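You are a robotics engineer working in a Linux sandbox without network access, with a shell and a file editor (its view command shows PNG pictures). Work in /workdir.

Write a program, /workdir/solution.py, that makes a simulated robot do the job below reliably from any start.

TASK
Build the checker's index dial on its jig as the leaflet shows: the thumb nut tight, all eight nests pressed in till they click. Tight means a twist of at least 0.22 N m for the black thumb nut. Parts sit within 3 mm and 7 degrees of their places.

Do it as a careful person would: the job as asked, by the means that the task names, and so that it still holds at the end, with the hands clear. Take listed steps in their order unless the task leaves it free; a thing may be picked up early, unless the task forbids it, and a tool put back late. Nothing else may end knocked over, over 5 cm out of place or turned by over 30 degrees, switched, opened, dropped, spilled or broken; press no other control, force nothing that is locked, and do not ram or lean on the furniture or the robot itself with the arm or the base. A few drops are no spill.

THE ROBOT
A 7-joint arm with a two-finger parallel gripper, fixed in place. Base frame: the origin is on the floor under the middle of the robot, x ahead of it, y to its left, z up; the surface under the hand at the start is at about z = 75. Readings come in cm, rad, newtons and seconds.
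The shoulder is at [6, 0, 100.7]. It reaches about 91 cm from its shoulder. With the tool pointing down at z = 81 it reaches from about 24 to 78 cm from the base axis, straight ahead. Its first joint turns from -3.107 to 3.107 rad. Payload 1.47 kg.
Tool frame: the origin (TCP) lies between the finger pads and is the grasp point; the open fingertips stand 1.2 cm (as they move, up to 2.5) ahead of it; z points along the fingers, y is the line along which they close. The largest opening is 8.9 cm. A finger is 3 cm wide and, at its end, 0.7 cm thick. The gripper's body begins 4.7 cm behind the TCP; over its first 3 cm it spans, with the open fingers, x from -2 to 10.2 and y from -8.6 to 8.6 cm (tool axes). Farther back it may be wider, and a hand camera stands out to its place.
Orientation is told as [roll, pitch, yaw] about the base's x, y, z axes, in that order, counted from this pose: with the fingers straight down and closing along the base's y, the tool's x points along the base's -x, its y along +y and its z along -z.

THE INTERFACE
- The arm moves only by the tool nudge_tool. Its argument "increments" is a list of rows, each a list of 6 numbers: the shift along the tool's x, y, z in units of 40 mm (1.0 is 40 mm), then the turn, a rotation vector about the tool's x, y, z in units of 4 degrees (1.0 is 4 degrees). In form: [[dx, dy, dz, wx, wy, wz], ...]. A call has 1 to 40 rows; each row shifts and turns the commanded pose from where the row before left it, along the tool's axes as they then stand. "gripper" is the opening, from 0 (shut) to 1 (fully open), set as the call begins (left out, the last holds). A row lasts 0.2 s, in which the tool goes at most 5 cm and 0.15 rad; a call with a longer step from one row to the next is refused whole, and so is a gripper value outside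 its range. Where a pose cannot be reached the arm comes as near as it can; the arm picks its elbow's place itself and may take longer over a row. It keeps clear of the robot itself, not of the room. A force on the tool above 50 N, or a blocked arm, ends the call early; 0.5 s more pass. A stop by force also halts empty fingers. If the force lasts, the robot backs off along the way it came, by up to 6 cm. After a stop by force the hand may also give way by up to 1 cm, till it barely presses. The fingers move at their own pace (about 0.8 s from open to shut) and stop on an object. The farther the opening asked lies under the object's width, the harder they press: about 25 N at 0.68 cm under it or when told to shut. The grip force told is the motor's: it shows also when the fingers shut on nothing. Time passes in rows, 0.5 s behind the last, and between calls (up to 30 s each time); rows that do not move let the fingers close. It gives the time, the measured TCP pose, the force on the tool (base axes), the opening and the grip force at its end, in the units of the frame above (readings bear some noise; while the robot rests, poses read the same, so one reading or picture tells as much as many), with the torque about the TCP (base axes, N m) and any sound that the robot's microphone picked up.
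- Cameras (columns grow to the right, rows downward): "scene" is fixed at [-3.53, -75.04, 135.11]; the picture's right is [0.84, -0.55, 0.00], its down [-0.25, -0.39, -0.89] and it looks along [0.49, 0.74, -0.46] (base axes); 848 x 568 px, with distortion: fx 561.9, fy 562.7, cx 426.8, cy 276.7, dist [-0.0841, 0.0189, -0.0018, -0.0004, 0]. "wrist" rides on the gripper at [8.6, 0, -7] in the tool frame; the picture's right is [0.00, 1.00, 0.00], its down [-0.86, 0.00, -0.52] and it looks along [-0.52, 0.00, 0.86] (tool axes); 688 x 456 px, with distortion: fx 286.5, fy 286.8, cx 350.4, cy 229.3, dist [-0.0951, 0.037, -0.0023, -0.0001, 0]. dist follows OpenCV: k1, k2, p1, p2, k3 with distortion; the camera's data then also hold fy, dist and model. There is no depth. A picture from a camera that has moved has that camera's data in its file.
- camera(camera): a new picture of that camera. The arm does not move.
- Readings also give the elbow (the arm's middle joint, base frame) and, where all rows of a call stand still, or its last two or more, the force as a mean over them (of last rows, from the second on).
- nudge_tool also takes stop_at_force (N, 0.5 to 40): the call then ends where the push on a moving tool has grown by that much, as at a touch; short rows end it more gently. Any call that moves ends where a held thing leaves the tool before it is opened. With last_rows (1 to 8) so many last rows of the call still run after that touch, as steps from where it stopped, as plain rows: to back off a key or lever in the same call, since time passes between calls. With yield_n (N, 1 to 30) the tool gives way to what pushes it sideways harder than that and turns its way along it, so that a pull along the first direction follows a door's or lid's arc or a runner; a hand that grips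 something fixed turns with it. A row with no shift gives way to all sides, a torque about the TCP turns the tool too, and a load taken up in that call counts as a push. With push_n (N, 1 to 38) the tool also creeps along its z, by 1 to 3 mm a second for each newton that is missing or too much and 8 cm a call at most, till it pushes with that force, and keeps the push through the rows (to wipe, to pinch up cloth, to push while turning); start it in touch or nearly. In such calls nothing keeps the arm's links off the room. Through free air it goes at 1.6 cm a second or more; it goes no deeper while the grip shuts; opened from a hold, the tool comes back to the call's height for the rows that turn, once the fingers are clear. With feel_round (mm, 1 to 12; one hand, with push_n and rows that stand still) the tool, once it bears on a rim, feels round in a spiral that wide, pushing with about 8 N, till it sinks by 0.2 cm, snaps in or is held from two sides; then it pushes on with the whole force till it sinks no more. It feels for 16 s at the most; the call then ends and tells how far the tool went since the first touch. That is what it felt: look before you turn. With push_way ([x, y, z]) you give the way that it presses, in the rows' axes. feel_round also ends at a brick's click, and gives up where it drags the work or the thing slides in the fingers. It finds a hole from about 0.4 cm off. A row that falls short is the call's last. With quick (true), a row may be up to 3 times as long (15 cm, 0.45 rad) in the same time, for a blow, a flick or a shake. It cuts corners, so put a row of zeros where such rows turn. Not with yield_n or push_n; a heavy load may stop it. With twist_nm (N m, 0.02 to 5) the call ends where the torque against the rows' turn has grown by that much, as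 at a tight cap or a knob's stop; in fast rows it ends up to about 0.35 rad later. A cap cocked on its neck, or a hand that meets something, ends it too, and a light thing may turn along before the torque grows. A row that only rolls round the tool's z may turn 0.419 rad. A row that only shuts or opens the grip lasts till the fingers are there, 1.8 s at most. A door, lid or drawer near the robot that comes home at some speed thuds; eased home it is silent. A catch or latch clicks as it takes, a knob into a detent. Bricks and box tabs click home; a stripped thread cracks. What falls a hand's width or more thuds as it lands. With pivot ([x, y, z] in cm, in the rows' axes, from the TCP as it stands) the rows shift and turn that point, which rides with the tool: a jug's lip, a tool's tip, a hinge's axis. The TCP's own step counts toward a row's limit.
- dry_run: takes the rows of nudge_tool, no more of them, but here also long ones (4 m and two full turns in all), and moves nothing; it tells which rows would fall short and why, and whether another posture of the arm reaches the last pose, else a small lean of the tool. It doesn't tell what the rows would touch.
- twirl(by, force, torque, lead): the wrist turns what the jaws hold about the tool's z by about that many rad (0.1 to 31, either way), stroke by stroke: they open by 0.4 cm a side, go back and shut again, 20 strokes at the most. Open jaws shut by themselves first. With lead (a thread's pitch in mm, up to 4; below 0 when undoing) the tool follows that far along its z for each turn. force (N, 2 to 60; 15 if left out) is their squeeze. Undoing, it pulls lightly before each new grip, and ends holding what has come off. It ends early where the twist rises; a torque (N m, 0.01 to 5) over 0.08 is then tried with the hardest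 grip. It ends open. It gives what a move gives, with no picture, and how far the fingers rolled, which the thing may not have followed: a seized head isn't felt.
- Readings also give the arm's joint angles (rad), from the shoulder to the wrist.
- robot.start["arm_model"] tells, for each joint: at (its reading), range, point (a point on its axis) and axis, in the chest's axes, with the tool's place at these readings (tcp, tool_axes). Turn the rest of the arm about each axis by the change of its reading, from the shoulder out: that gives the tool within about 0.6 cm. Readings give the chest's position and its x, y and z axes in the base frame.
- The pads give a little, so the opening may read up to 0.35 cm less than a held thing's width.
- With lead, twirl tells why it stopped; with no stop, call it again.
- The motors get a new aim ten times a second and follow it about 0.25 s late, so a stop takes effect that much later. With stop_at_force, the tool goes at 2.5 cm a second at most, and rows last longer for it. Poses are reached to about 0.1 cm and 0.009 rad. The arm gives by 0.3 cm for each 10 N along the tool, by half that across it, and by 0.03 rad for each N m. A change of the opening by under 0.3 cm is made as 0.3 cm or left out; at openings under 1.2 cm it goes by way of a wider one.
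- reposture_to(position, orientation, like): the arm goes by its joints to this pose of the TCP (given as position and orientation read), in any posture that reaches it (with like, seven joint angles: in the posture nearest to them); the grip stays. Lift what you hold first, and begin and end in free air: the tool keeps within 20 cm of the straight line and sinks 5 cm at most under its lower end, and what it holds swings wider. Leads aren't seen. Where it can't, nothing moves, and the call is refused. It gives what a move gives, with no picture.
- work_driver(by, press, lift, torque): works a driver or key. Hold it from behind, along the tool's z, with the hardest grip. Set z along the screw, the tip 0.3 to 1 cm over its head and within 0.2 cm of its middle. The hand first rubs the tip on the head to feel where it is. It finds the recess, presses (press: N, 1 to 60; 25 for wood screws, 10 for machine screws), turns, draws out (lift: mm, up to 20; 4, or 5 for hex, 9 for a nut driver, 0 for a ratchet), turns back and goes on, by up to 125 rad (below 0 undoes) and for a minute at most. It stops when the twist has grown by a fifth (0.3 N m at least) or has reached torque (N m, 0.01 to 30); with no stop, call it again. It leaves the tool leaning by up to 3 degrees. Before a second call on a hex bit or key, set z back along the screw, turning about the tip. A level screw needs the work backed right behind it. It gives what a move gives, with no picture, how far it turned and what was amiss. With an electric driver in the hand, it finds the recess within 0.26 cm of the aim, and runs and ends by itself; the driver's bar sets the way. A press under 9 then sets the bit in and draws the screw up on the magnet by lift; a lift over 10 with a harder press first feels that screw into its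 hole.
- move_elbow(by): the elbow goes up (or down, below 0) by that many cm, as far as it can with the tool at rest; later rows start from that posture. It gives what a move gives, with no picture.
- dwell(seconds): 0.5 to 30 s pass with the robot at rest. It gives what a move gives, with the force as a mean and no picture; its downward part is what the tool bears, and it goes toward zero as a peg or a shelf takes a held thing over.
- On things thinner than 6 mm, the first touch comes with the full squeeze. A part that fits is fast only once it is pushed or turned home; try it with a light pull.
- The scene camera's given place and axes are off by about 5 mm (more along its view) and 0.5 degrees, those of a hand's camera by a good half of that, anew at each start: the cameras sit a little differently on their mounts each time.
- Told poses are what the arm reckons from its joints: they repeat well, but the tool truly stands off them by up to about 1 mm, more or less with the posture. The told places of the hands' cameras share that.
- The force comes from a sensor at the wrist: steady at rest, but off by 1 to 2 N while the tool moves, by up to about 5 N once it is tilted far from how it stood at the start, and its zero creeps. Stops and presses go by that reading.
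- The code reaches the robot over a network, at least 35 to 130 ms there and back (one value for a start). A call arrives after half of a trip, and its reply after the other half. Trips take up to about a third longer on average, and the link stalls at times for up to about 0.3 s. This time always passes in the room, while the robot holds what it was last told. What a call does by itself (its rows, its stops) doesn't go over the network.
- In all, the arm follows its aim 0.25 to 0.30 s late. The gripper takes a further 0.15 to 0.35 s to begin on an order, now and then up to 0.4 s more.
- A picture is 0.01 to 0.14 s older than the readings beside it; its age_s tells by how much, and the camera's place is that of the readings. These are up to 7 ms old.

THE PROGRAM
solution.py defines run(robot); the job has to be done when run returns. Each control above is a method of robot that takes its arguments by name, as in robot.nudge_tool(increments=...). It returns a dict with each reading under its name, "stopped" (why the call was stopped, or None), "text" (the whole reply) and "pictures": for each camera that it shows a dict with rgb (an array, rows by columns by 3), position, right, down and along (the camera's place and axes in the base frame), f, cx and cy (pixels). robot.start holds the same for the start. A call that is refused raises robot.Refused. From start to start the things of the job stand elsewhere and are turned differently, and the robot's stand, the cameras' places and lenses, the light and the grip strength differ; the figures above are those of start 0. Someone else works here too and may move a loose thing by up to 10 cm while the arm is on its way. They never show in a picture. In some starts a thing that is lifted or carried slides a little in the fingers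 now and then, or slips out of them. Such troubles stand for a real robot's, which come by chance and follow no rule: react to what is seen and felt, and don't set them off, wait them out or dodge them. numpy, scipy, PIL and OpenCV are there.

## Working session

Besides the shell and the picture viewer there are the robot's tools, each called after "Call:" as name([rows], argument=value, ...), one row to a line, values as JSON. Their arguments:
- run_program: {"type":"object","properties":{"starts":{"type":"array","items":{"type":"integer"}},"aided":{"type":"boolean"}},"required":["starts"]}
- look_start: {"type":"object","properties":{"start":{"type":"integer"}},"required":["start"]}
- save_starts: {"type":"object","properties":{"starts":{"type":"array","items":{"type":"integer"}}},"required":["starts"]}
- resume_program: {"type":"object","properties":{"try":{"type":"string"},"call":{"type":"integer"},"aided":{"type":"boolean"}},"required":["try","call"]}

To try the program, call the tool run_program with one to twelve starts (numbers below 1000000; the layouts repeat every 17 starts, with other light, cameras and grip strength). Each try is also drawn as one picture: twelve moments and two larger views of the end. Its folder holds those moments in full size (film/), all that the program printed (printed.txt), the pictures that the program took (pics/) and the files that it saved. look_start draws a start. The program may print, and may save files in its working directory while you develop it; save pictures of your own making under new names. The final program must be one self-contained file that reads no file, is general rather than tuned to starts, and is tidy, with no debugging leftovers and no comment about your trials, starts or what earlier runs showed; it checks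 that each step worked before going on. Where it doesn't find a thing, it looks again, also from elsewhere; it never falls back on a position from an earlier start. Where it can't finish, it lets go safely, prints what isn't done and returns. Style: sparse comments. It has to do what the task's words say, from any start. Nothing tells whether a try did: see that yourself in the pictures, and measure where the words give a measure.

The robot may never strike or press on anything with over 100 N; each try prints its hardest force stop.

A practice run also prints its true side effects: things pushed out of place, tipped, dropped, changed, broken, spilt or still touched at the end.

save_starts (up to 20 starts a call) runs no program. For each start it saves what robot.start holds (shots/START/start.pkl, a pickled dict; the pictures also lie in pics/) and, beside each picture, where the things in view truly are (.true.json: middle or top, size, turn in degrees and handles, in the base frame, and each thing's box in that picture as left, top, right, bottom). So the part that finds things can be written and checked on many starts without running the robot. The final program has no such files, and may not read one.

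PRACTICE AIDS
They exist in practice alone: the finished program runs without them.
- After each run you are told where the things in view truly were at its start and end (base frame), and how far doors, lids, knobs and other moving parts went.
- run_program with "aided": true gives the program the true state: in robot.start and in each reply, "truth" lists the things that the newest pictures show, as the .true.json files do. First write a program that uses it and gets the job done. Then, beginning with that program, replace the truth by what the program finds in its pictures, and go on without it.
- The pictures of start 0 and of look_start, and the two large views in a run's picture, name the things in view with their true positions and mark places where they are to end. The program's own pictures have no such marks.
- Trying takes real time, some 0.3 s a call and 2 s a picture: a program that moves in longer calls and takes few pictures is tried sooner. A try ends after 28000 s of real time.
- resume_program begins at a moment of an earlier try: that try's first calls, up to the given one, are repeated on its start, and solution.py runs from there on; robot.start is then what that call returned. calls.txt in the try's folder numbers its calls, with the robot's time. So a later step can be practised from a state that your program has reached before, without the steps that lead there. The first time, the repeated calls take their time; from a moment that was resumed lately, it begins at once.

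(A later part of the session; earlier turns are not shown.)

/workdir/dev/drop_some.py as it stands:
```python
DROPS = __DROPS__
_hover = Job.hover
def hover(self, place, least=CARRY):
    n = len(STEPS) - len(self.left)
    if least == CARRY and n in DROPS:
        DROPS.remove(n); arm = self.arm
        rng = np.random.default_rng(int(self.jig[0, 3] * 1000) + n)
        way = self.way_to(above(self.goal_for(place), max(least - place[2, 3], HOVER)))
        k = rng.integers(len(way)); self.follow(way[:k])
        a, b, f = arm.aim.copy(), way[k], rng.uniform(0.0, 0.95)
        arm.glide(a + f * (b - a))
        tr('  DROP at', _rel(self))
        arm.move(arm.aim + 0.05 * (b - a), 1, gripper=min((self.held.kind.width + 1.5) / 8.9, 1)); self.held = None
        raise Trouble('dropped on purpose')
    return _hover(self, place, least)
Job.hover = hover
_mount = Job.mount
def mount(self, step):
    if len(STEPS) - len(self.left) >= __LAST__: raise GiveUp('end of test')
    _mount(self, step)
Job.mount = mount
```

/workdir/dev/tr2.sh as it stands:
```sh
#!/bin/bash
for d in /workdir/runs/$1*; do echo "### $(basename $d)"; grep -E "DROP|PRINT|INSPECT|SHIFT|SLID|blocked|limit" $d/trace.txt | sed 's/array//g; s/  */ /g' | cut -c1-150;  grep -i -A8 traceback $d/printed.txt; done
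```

Call:
run_program(starts=[27,29,32,33,17,20], aided=true)

```text
start 27: the program ran to its end; ended at 1010 s after 584 calls; force stops 0; side effects: none; picture: runs/031_start27/film.png
truly, at the start (base frame, cm): bronze thrust ring middle [35.8, -18.8, 75.5], turned -144.0 degrees; dial hub middle [52.6, 17.5, 76.2], turned -90.0 degrees; index dial middle [35.4, 8.9, 76.1], turned 31.0 degrees; steel clamp ring middle [47.9, 28.2, 75.5], turned -11.0 degrees; steel dowel middle [52.9, -32.5, 77.4], turned -84.0 degrees; steel dowel middle [53.4, -36.9, 77.4], turned -84.0 degrees; yellow reject gate middle [57.3, -24.1, 76.0], turned 26.0 degrees; red nest middle [37.5, -35.4, 76.3], turned -91.0 degrees; red nest middle [37.4, -40.6, 76.3], turned -91.0 degrees; red nest middle [37.3, -45.8, 76.3], turned -91.0 degrees; red nest middle [37.1, -51.0, 76.3], turned -91.0 degrees; red nest middle [42.9, -35.5, 76.3], turned -91.0 degrees; red nest middle [42.8, -40.7, 76.3], turned -91.0 degrees; red nest middle [42.7, -45.9, 76.3], turned -91.0 degrees; red nest middle [42.5, -51.1, 76.3], turned -91.0 degrees; black thumb nut middle [32.6, 27.2, 76.1], turned 160.0 degrees
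truly, at the end (base frame, cm): bronze thrust ring middle [38.8, -13.7, 76.4], turned -132.0 degrees; dial hub middle [52.6, 17.5, 76.2], turned -90.0 degrees; index dial middle [35.4, 8.9, 76.1], turned 31.0 degrees; steel clamp ring middle [47.9, 28.2, 75.5], turned -11.0 degrees; steel dowel middle [52.9, -32.5, 77.4], turned -84.0 degrees; steel dowel middle [53.4, -36.9, 77.4], turned -84.0 degrees; yellow reject gate middle [57.3, -24.1, 76.0], turned 26.0 degrees; red nest middle [37.5, -35.4, 76.3], turned -91.0 degrees; red nest middle [37.4, -40.6, 76.3], turned -91.0 degrees; red nest middle [37.3, -45.8, 76.3], turned -91.0 degrees; red nest middle [37.1, -51.0, 76.3], turned -91.0 degrees; red nest middle [42.9, -35.5, 76.3], turned -91.0 degrees; red nest middle [42.8, -40.7, 76.3], turned -91.0 degrees; red nest middle [42.7, -45.9, 76.3], turned -91.0 degrees; red nest middle [42.5, -51.1, 76.3], turned -91.0 degrees; black thumb nut middle [32.6, 27.2, 76.1], turned 160.0 degrees
thrust ring on the spindle: dropped on purpose
thrust ring on the spindle: there is no room for the hand
thrust ring on the spindle: there is no room for the hand
thrust ring on the spindle: there is no room for the hand
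thrust ring on the spindle: there is no room for the hand
thrust ring on the spindle: there is no room for the hand
thrust ring on the spindle: there is no room for the hand
thrust ring on the spindle: there is no room for the hand
Stopping: thrust ring on the spindle failed again and again
Not done: thrust ring on the spindle; hub on the key; dowel 1 in the hub; dowel 2 in the hub; dial on the dowels; clamp ring on the dial; thumb nut tight; nest 1 clicked in; nest 2 clicked in; nest 3 clicked in; nest 4 clicked in; nest 5 clicked in; nest 6 clicked in; nest 7 clicked in; nest 8 clicked in; gate on the post

start 29: the program ran to its end; ended at 1063 s after 625 calls; force stops 0; side effects: none; picture: runs/031_start29/film.png
truly, at the start (base frame, cm): bronze thrust ring middle [20.9, 37.0, 75.5], turned -31.0 degrees; dial hub middle [27.3, 57.3, 76.2], turned -75.0 degrees; index dial middle [11.7, 51.9, 76.1], turned -41.0 degrees; steel clamp ring middle [-1.2, 60.3, 75.5], turned 100.0 degrees; steel dowel middle [55.3, 33.3, 77.4], turned -43.0 degrees; steel dowel middle [58.5, 30.3, 77.4], turned -43.0 degrees; yellow reject gate middle [75.7, 23.0, 76.0], turned -63.0 degrees; red nest middle [45.9, 20.4, 76.3], turned -44.0 degrees; red nest middle [49.6, 16.7, 76.3], turned -44.0 degrees; red nest middle [53.3, 13.1, 76.3], turned -44.0 degrees; red nest middle [57.0, 9.5, 76.3], turned -44.0 degrees; red nest middle [49.6, 24.2, 76.3], turned -44.0 degrees; red nest middle [53.3, 20.6, 76.3], turned -44.0 degrees; red nest middle [57.1, 17.0, 76.3], turned -44.0 degrees; red nest middle [60.8, 13.3, 76.3], turned -44.0 degrees; black thumb nut middle [8.8, 67.4, 76.1], turned 45.0 degrees
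truly, at the end (base frame, cm): bronze thrust ring middle [36.0, 41.6, 77.5], turned -51.0 degrees; dial hub middle [36.0, 41.6, 79.2], turned -45.0 degrees; index dial middle [11.7, 51.9, 76.1], turned -41.0 degrees; steel clamp ring middle [-1.2, 60.3, 75.5], turned 100.0 degrees; steel dowel middle [34.6, 42.9, 79.9], turned 81.0 degrees; steel dowel middle [58.5, 30.3, 77.4], turned -43.0 degrees; yellow reject gate middle [75.7, 23.0, 76.0], turned -63.0 degrees; red nest middle [45.9, 20.4, 76.3], turned -44.0 degrees; red nest middle [49.6, 16.7, 76.3], turned -44.0 degrees; red nest middle [53.3, 13.1, 76.3], turned -44.0 degrees; red nest middle [57.0, 9.5, 76.3], turned -44.0 degrees; red nest middle [49.6, 24.2, 76.3], turned -44.0 degrees; red nest middle [53.3, 20.6, 76.3], turned -44.0 degrees; red nest middle [57.1, 17.0, 76.3], turned -44.0 degrees; red nest middle [60.8, 13.3, 76.3], turned -44.0 degrees
thrust ring on the spindle: the part could not be lifted
thrust ring on the spindle: dropped on purpose
hub on the key: dropped on purpose
dowel 1 in the hub: dropped on purpose
Stopping: end of test
Not done: dowel 2 in the hub; dial on the dowels; clamp ring on the dial; thumb nut tight; nest 1 clicked in; nest 2 clicked in; nest 3 clicked in; nest 4 clicked in; nest 5 clicked in; nest 6 clicked in; nest 7 clicked in; nest 8 clicked in; gate on the post

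start 32: the program ran to its end; ended at 1296 s after 736 calls; force stops 0; side effects: none; picture: runs/031_start32/film.png
truly, at the start (base frame, cm): bronze thrust ring middle [33.9, 52.7, 75.5], turned -25.0 degrees; dial hub middle [32.3, 63.8, 76.2], turned -133.0 degrees; index dial middle [17.4, 56.8, 76.1], turned -49.0 degrees; steel clamp ring middle [19.4, 81.2, 75.5], turned 84.0 degrees; steel dowel middle [59.9, 29.8, 77.4], turned -45.0 degrees; steel dowel middle [63.0, 26.7, 77.4], turned -45.0 degrees; yellow reject gate middle [76.9, 25.2, 76.0], turned -157.0 degrees; red nest middle [49.5, 19.7, 76.3], turned -50.0 degrees; red nest middle [52.9, 15.7, 76.3], turned -50.0 degrees; red nest middle [56.2, 11.7, 76.3], turned -50.0 degrees; red nest middle [59.5, 7.7, 76.3], turned -50.0 degrees; red nest middle [53.7, 23.2, 76.3], turned -50.0 degrees; red nest middle [57.0, 19.2, 76.3], turned -50.0 degrees; red nest middle [60.3, 15.2, 76.3], turned -50.0 degrees; red nest middle [63.7, 11.2, 76.3], turned -50.0 degrees; black thumb nut middle [10.2, 71.8, 76.1], turned -111.0 degrees
truly, at the end (base frame, cm): bronze thrust ring middle [39.4, 45.2, 77.5], turned -30.0 degrees; dial hub middle [39.4, 45.1, 79.2], turned -45.0 degrees; index dial middle [17.4, 56.8, 76.1], turned -50.0 degrees; steel clamp ring middle [19.4, 81.2, 75.5], turned 84.0 degrees; steel dowel middle [38.1, 46.4, 79.9], turned 145.0 degrees; steel dowel middle [63.0, 26.7, 77.4], turned -45.0 degrees; yellow reject gate middle [76.9, 25.2, 76.0], turned -157.0 degrees; red nest middle [49.5, 19.7, 76.3], turned -50.0 degrees; red nest middle [52.9, 15.7, 76.3], turned -50.0 degrees; red nest middle [56.2, 11.7, 76.3], turned -50.0 degrees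; red nest middle [59.5, 7.7, 76.3], turned -50.0 degrees; red nest middle [53.7, 23.2, 76.3], turned -50.0 degrees; red nest middle [57.0, 19.2, 76.3], turned -50.0 degrees; red nest middle [60.3, 15.2, 76.3], turned -50.0 degrees; red nest middle [63.7, 11.2, 76.3], turned -50.0 degrees; black thumb nut middle [10.2, 71.8, 76.1], turned -111.0 degrees
thrust ring on the spindle: dropped on purpose
hub on the key: dropped on purpose
dowel 1 in the hub: dropped on purpose
dowel 1 in the hub: there is no room for the hand
Stopping: end of test
Not done: dowel 2 in the hub; dial on the dowels; clamp ring on the dial; thumb nut tight; nest 1 clicked in; nest 2 clicked in; nest 3 clicked in; nest 4 clicked in; nest 5 clicked in; nest 6 clicked in; nest 7 clicked in; nest 8 clicked in; gate on the post

start 33: the program ran to its end; ended at 1007 s after 590 calls; force stops 0; side effects: none; picture: runs/031_start33/film.png
truly, at the start (base frame, cm): bronze thrust ring middle [32.7, -6.9, 75.5], turned -46.0 degrees; dial hub middle [43.4, -1.6, 76.2], turned -156.0 degrees; index dial middle [37.3, 12.0, 76.1], turned -90.0 degrees; steel clamp ring middle [50.7, 8.8, 75.5], turned -26.0 degrees; steel dowel middle [59.6, -22.7, 77.4], turned -88.0 degrees; steel dowel middle [59.8, -27.1, 77.4], turned -88.0 degrees; yellow reject gate middle [52.7, -51.5, 76.0], turned -11.0 degrees; red nest middle [35.8, -31.4, 76.3], turned -99.0 degrees; red nest middle [34.9, -36.5, 76.3], turned -99.0 degrees; red nest middle [34.1, -41.7, 76.3], turned -99.0 degrees; red nest middle [33.3, -46.8, 76.3], turned -99.0 degrees; red nest middle [41.1, -32.3, 76.3], turned -99.0 degrees; red nest middle [40.3, -37.4, 76.3], turned -99.0 degrees; red nest middle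 [39.4, -42.5, 76.3], turned -99.0 degrees; red nest middle [38.6, -47.7, 76.3], turned -99.0 degrees; black thumb nut middle [31.9, 29.1, 76.1], turned -84.0 degrees
truly, at the end (base frame, cm): bronze thrust ring middle [44.8, -11.1, 77.5], turned 20.0 degrees; dial hub middle [44.8, -11.0, 79.2], turned 91.0 degrees; index dial middle [37.3, 12.0, 76.1], turned -90.0 degrees; steel clamp ring middle [50.7, 8.8, 75.5], turned -26.0 degrees; steel dowel middle [44.8, -9.1, 79.9], turned 58.0 degrees; steel dowel middle [59.8, -27.1, 77.4], turned -88.0 degrees; yellow reject gate middle [52.7, -51.5, 76.0], turned -11.0 degrees; red nest middle [35.8, -31.4, 76.3], turned -99.0 degrees; red nest middle [34.9, -36.5, 76.3], turned -99.0 degrees; red nest middle [34.1, -41.7, 76.3], turned -99.0 degrees; red nest middle [33.3, -46.8, 76.3], turned -99.0 degrees; red nest middle [41.1, -32.3, 76.3], turned -99.0 degrees; red nest middle [40.3, -37.4, 76.3], turned -99.0 degrees; red nest middle [39.4, -42.5, 76.3], turned -99.0 degrees; red nest middle [38.6, -47.7, 76.3], turned -99.0 degrees; black thumb nut middle [31.9, 29.1, 76.1], turned -84.0 degrees
thrust ring on the spindle: dropped on purpose
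hub on the key: dropped on purpose
dowel 1 in the hub: dropped on purpose
Stopping: end of test
Not done: dowel 2 in the hub; dial on the dowels; clamp ring on the dial; thumb nut tight; nest 1 clicked in; nest 2 clicked in; nest 3 clicked in; nest 4 clicked in; nest 5 clicked in; nest 6 clicked in; nest 7 clicked in; nest 8 clicked in; gate on the post

start 17: the program ran to its end; ended at 2272 s after 1334 calls; force stops 0; side effects: none; picture: runs/031_start17/film.png
truly, at the start (base frame, cm): bronze thrust ring middle [27.2, -2.9, 75.5], turned -61.0 degrees; dial hub middle [27.3, 12.1, 76.2], turned 32.0 degrees; index dial middle [31.8, 33.0, 76.1], turned -91.0 degrees; steel clamp ring middle [44.5, 21.8, 75.5], turned 93.0 degrees; steel dowel middle [44.5, -17.0, 77.4], turned -58.0 degrees; steel dowel middle [46.8, -20.7, 77.4], turned -58.0 degrees; yellow reject gate middle [58.6, -33.9, 76.0], turned 24.0 degrees; red nest middle [26.9, -15.9, 76.3], turned -91.0 degrees; red nest middle [26.8, -21.1, 76.3], turned -91.0 degrees; red nest middle [26.7, -26.3, 76.3], turned -91.0 degrees; red nest middle [26.6, -31.5, 76.3], turned -91.0 degrees; red nest middle [32.3, -16.0, 76.3], turned -91.0 degrees; red nest middle [32.2, -21.2, 76.3], turned -91.0 degrees; red nest middle [32.1, -26.4, 76.3], turned -91.0 degrees; red nest middle [32.0, -31.6, 76.3], turned -91.0 degrees; black thumb nut middle [50.4, 48.5, 76.1], turned 122.0 degrees
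truly, at the end (base frame, cm): bronze thrust ring middle [39.8, 9.0, 77.5], turned -70.0 degrees; dial hub middle [39.8, 9.0, 79.2], turned 90.0 degrees; index dial middle [31.8, 33.0, 76.1], turned -91.0 degrees; steel clamp ring middle [44.5, 21.8, 75.5], turned 93.0 degrees; steel dowel middle [46.3, 4.7, 75.4], turned -173.0 degrees; steel dowel middle [46.8, -20.7, 77.4], turned -58.0 degrees; yellow reject gate middle [58.6, -33.9, 76.0], turned 24.0 degrees; red nest middle [26.9, -15.9, 76.3], turned -91.0 degrees; red nest middle [26.8, -21.1, 76.3], turned -91.0 degrees; red nest middle [26.7, -26.3, 76.3], turned -91.0 degrees; red nest middle [26.6, -31.5, 76.3], turned -91.0 degrees; red nest middle [32.3, -16.0, 76.3], turned -91.0 degrees; red nest middle [32.2, -21.2, 76.3], turned -91.0 degrees; red nest middle [32.1, -26.4, 76.3], turned -91.0 degrees; red nest middle [32.0, -31.6, 76.3], turned -91.0 degrees; black thumb nut middle [50.4, 48.5, 76.1], turned 122.0 degrees
thrust ring on the spindle: the fingers did not close on the part
thrust ring on the spindle: dropped on purpose
hub on the key: dropped on purpose
dowel 1 in the hub: dropped on purpose
dowel 1 in the hub: there is no room for the hand
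dowel 1 in the hub: there is no room for the hand
dowel 1 in the hub: there is no room for the hand
dowel 1 in the hub: there is no room for the hand
dowel 1 in the hub: there is no room for the hand
dowel 1 in the hub: there is no room for the hand
dowel 1 in the hub: there is no room for the hand
Stopping: dowel 1 in the hub failed again and again
Not done: dowel 1 in the hub; dowel 2 in the hub; dial on the dowels; clamp ring on the dial; thumb nut tight; nest 1 clicked in; nest 2 clicked in; nest 3 clicked in; nest 4 clicked in; nest 5 clicked in; nest 6 clicked in; nest 7 clicked in; nest 8 clicked in; gate on the post

start 20: the program ran to its end; ended at 1059 s after 605 calls; force stops 0; side effects: none; picture: runs/031_start20/film.png
truly, at the start (base frame, cm): bronze thrust ring middle [31.9, 17.1, 75.5], turned -40.0 degrees; dial hub middle [49.8, 25.1, 76.2], turned 153.0 degrees; index dial middle [34.7, 35.5, 76.1], turned -7.0 degrees; steel clamp ring middle [50.6, 50.4, 75.5], turned -71.0 degrees; steel dowel middle [54.6, -1.9, 77.4], turned -118.0 degrees; steel dowel middle [52.5, -5.8, 77.4], turned -118.0 degrees; yellow reject gate middle [67.8, -26.3, 76.0], turned 144.0 degrees; red nest middle [32.0, -11.4, 76.3], turned -90.0 degrees; red nest middle [32.1, -16.6, 76.3], turned -90.0 degrees; red nest middle [32.1, -21.8, 76.3], turned -90.0 degrees; red nest middle [32.1, -27.0, 76.3], turned -90.0 degrees; red nest middle [37.4, -11.4, 76.3], turned -90.0 degrees; red nest middle [37.5, -16.6, 76.3], turned -90.0 degrees; red nest middle [37.5, -21.8, 76.3], turned -90.0 degrees; red nest middle [37.5, -27.0, 76.3], turned -90.0 degrees; black thumb nut middle [32.4, 51.8, 76.1], turned 151.0 degrees
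truly, at the end (base frame, cm): bronze thrust ring middle [38.7, 14.5, 76.4], turned -75.0 degrees; dial hub middle [49.8, 25.1, 76.2], turned 153.0 degrees; index dial middle [34.7, 35.5, 76.1], turned -7.0 degrees; steel clamp ring middle [50.6, 50.4, 75.5], turned -71.0 degrees; steel dowel middle [54.6, -1.9, 77.4], turned -118.0 degrees; steel dowel middle [52.5, -5.8, 77.4], turned -118.0 degrees; yellow reject gate middle [67.8, -26.3, 76.0], turned 144.0 degrees; red nest middle [32.0, -11.4, 76.3], turned -90.0 degrees; red nest middle [32.1, -16.6, 76.3], turned -90.0 degrees; red nest middle [32.1, -21.8, 76.3], turned -90.0 degrees; red nest middle [32.1, -27.0, 76.3], turned -90.0 degrees; red nest middle [37.4, -11.4, 76.3], turned -90.0 degrees; red nest middle [37.5, -16.6, 76.3], turned -90.0 degrees; red nest middle [37.5, -21.8, 76.3], turned -90.0 degrees; red nest middle [37.5, -27.0, 76.3], turned -90.0 degrees; black thumb nut middle [32.4, 51.8, 76.1], turned 151.0 degrees
thrust ring on the spindle: dropped on purpose
thrust ring on the spindle: there is no room for the hand
thrust ring on the spindle: there is no room for the hand
thrust ring on the spindle: there is no room for the hand
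thrust ring on the spindle: there is no room for the hand
thrust ring on the spindle: there is no room for the hand
thrust ring on the spindle: there is no room for the hand
thrust ring on the spindle: there is no room for the hand
Stopping: thrust ring on the spindle failed again and again
Not done: thrust ring on the spindle; hub on the key; dowel 1 in the hub; dowel 2 in the hub; dial on the dowels; clamp ring on the dial; thumb nut tight; nest 1 clicked in; nest 2 clicked in; nest 3 clicked in; nest 4 clicked in; nest 5 clicked in; nest 6 clicked in; nest 7 clicked in; nest 8 clicked in; gate on the post
```

```bash
cd /workdir; for s in 27 20 17 32 29 33; do echo "#### $s";  grep -E "DROP|PRINT [dth]|INSPECT|SHIFT|SLID|limit|left" runs/031_start$s/trace.txt | sed 's/array//g; s/  */ /g' | cut -c1-150 | uniq | head -14; ls runs/031_start$s | grep snap_t | tr '\n' ' '; done
```

```text
#### 27
 DROP at [ 3.69 -4.25 10.28]
PRINT thrust ring on the spindle: dropped on purpose
 INSPECT #23 thrust ring 0.68 (([ 2.64, -5.96, 1.45]), 19, True) ('bronze thrust ring', ([-0.09, -0.06, -0.05]), 20)
PRINT thrust ring on the spindle: there is no room for the hand
 INSPECT #45 thrust ring 0.68 (([ 2.66, -5.98, 1.38]), 19, True) ('bronze thrust ring', ([-0.07, -0.04, 0.02]), 20)
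PRINT thrust ring on the spindle: there is no room for the hand
 INSPECT #55 thrust ring 0.66 (([ 2.67, -6.01, 1.41]), 19, True) ('bronze thrust ring', ([-0.04, -0.03, -0.01]), 20)
PRINT thrust ring on the spindle: there is no room for the hand
 INSPECT #67 thrust ring 0.65 (([ 2.64, -5.98, 1.45]), 21, True) ('bronze thrust ring', ([-0.08, -0.07, -0.05]), 20)
PRINT thrust ring on the spindle: there is no room for the hand
 INSPECT #78 thrust ring 0.68 (([ 2.68, -5.99, 1.44]), 19, True) ('bronze thrust ring', ([-0.06, -0.03, -0.04]), 20)
PRINT thrust ring on the spindle: there is no room for the hand
 INSPECT #89 thrust ring 0.68 (([ 2.67, -6. , 1.42]), 19, True) ('bronze thrust ring', ([-0.05, -0.04, -0.02]), 20)
PRINT thrust ring on the spindle: there is no room for the hand
snap_t0_1003.pkl snap_t0_209.pkl snap_t0_408.pkl snap_t0_488.pkl snap_t0_617.pkl snap_t0_717.pkl snap_t0_830.pkl #### 20
 DROP at [-0.95 -4.28 11.05]
PRINT thrust ring on the spindle: dropped on purpose
 INSPECT #23 thrust ring 0.65 (([-0.5 , -6.04, 1.34]), 19, True) ('bronze thrust ring', ([-0.07, -0.04, 0.06]), 20)
PRINT thrust ring on the spindle: there is no room for the hand
 INSPECT #34 thrust ring 0.65 (([-0.52, -6.03, 1.31]), 19, True) ('bronze thrust ring', ([-0.08, -0.06, 0.09]), 20)
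PRINT thrust ring on the spindle: there is no room for the hand
 INSPECT #54 thrust ring 0.63 (([-0.52, -6.02, 1.31]), 19, True) ('bronze thrust ring', ([-0.09, -0.06, 0.09]), 20)
PRINT thrust ring on the spindle: there is no room for the hand
 INSPECT #74 thrust ring 0.69 (([-0.52, -6.04, 1.3 ]), 19, True) ('bronze thrust ring', ([-0.07, -0.06, 0.1 ]), 20)
PRINT thrust ring on the spindle: there is no room for the hand
 INSPECT #84 thrust ring 0.69 (([-0.51, -6.02, 1.29]), 19, True) ('bronze thrust ring', ([-0.09, -0.05, 0.11]), 20)
PRINT thrust ring on the spindle: there is no room for the hand
 INSPECT #96 thrust ring 0.65 (([-0.51, -6.02, 1.31]), 19, True) ('bronze thrust ring', ([-0.09, -0.05, 0.09]), 20)
PRINT thrust ring on the spindle: there is no room for the hand
snap_t0_1050.pkl snap_t0_212.pkl snap_t0_309.pkl snap_t0_477.pkl snap_t0_655.pkl snap_t0_749.pkl snap_t0_856.pkl #### 17
PRINT thrust ring on the spindle: the fingers did not close on the part
 DROP at [ 3.16 -10.76 11.15]
PRINT thrust ring on the spindle: dropped on purpose
 INSPECT #31 thrust ring 0.72 (([ 2.81, -9.6 , 0.5 ]), 0, False) ('bronze thrust ring', ([0. , 0.02, 0. ]), 0)
 DROP at [ -2.51 -10.4 8.03]
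PRINT hub on the key: dropped on purpose
 INSPECT #49 hub 0.75 (([ -1.76, -11.22, 1.2 ]), 0, False) ('dial hub', ([0.03, 0.05, 0. ]), 0)
 DROP at [ 0.6 0.81 13.61]
PRINT dowel 1 in the hub: dropped on purpose
 INSPECT #71 dowel 0.55 (([4.36, 6.45, 0.39]), 90, True) ('steel dowel', ([0.05, 0.04, 0.01]), 90)
PRINT dowel 1 in the hub: there is no room for the hand
 INSPECT #88 dowel 0.55 (([4.38, 6.46, 0.39]), 90, True) ('steel dowel', ([0.05, 0.06, 0.01]), 90)
PRINT dowel 1 in the hub: there is no room for the hand
 INSPECT #105 dowel 0.57 (([4.35, 6.46, 0.4 ]), 90, True) ('steel dowel', ([0.04, 0.04, 0. ]), 90)
snap_t2_1205.pkl snap_t2_1438.pkl snap_t2_1648.pkl snap_t2_1958.pkl snap_t2_2261.pkl snap_t2_782.pkl snap_t2_994.pkl #### 32
 DROP at [-9.41 1.42 10.3 ]
PRINT thrust ring on the spindle: dropped on purpose
 INSPECT #22 thrust ring 0.00 (([-9.4, 1.4, 0.5]), 0, False) ('bronze thrust ring', ([-0.01, -0.09, 0. ]), 0)
 INSPECT #35 thrust ring 0.00 (([-25.3 , -14.57, 3.34]), 75, True) ('index dial', ([ 6.12, 4.05, -2.24]), 0)
 INSPECT #38 thrust ring 0.00 (([-23.81, -7.32, 1.72]), 2, True) ('index dial', ([-0.05, -0.01, -0.62]), 0)
 INSPECT #41 thrust ring 0.77 (([-9.38, 1.41, 0.5 ]), 0, False) ('bronze thrust ring', ([-0.03, -0.08, 0. ]), 0)
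 INSPECT #44 thrust ring 0.00 (([-24.23, -14.04, 3.2 ]), 60, True) ('index dial', ([ 5. , 4.44, -2.1 ]), 0)
 DROP at [-5.63 2.51 11.24]
PRINT hub on the key: dropped on purpose
 INSPECT #60 hub 0.00 (([42.21, 13.06, 3.45]), 61, True) ('yellow reject gate', ([-1.64, 0.67, -2.45]), 0)
 INSPECT #73 hub 0.57 (([-17. , -15.35, 2.86]), 90, True) ('dial hub', ([ 0.01, -0.03, -0.06]), 90)
 SHIFT to [ -7.26 -12.8 0.46] tilt [90. 10.]
 INSPECT #76 hub 0.76 (([ -7.27, -12.81, 1.2 ]), 0, False) ('dial hub', ([ 0.03, -0.04, 0. ]), 0)
 DROP at [ 3.41 0.28 13.67]
snap_t1_690.pkl snap_t2_1001.pkl snap_t2_1176.pkl #### 29
 ! 126.0 None stopped in row 3: the held thing left the tool; the commande gap 4.6
PRINT thrust ring on the spindle: the part could not be lifted
 INSPECT #23 thrust ring 0.00 (([ -7.01, -14.13, 0.5 ]), 0, False) ('bronze thrust ring', ([0.06, 0.09, 0. ]), 0)
 INSPECT #35 thrust ring 0.00 (([ -6.99, -14.14, 0.5 ]), 0, False) ('bronze thrust ring', ([0.05, 0.12, 0. ]), 0)
 DROP at [-4.77 -9.62 8.94]
PRINT thrust ring on the spindle: dropped on purpose
 INSPECT #49 thrust ring 0.75 (([-4.27, -8.99, 0.5 ]), 0, False) ('bronze thrust ring', ([-0.02, 0.11, 0. ]), 0)
 DROP at [-9.62 2.74 9.6 ]
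PRINT hub on the key: dropped on purpose
 INSPECT #76 hub 0.72 (([-7.99, 2.27, 1.89]), 15, True) ('dial hub', ([0.05, 0.12, 0.01]), 15)
 DROP at [ 3.64 2.08 11.58]
PRINT dowel 1 in the hub: dropped on purpose
 INSPECT #97 dowel 0.38 (([1.53, 3.32, 1.6 ]), 87, True) ('steel dowel', ([-0.12, 0.01, 0. ]), 90)
 SHIFT to [ 1. -13. 0.69] tilt [87. 90.]
snap_t1_696.pkl snap_t2_946.pkl #### 33
 DROP at [-1.4 -4.04 11.04]
PRINT thrust ring on the spindle: dropped on purpose
 INSPECT #25 thrust ring 0.00 (([ -2.92, -10.83, 0.5 ]), 0, False) ('bronze thrust ring', ([ 0.05, -0.01, 0. ]), 0)
 INSPECT #38 thrust ring 0.00 (([ -2.94, -10.79, 0.5 ]), 0, False) ('bronze thrust ring', ([ 0.01, -0.03, 0. ]), 0)
 DROP at [-5.86 0.38 13.95]
PRINT hub on the key: dropped on purpose
 INSPECT #65 hub 0.78 (([-5.72, 0.59, 2.4 ]), 0, False) ('dial hub', ([ 0.04, -0.02, 0. ]), 0)
 DROP at [ 9.3 12.27 8.53]
PRINT dowel 1 in the hub: dropped on purpose
 INSPECT #88 dowel 0.39 (([19.36, 2.58, 0.56]), 84, True) ('steel dowel', ([-0.1 , -0.35, -0.16]), 90)
 SHIFT to [ 10. -10. 0.69] tilt [84. 90.]
 INSPECT #91 dowel 0.59 (([ 11.84, -10.13, 0.41]), 89, True) ('steel dowel', ([ 0.12, 0.05, -0.01]), 90)
 hand #94 0.78 SLID [-0.17 -0.14 -0.1 ] [ 0. -1.4 -0. ] err [0.05 0.09 0.06] tilt 1
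snap_t2_880.pkl 
```

```bash
cd /workdir; wc -l dev/src/*.py; cat dev/build.sh; cat dev/dropbuild.sh
```

```text
  163 dev/src/a_geometry.py
  152 dev/src/b_things.py
  298 dev/src/c_vision.py
  133 dev/src/d_arm.py
  197 dev/src/e_planning.py
  248 dev/src/f_station.py
  416 dev/src/g_job.py
 1607 total
#!/bin/bash
cd /workdir; cat dev/src/*.py > dev/sol.py; cp dev/sol.py solution.py
[ "$1" = dev ] && cat dev/hook.py >> solution.py
python -m py_compile solution.py
#!/bin/bash
cd /workdir; dev/build.sh dev; sed "s/__DROPS__/[$1]/; s/__LAST__/$2/g" dev/drop_some.py >> solution.py; python -m py_compile solution.py
```

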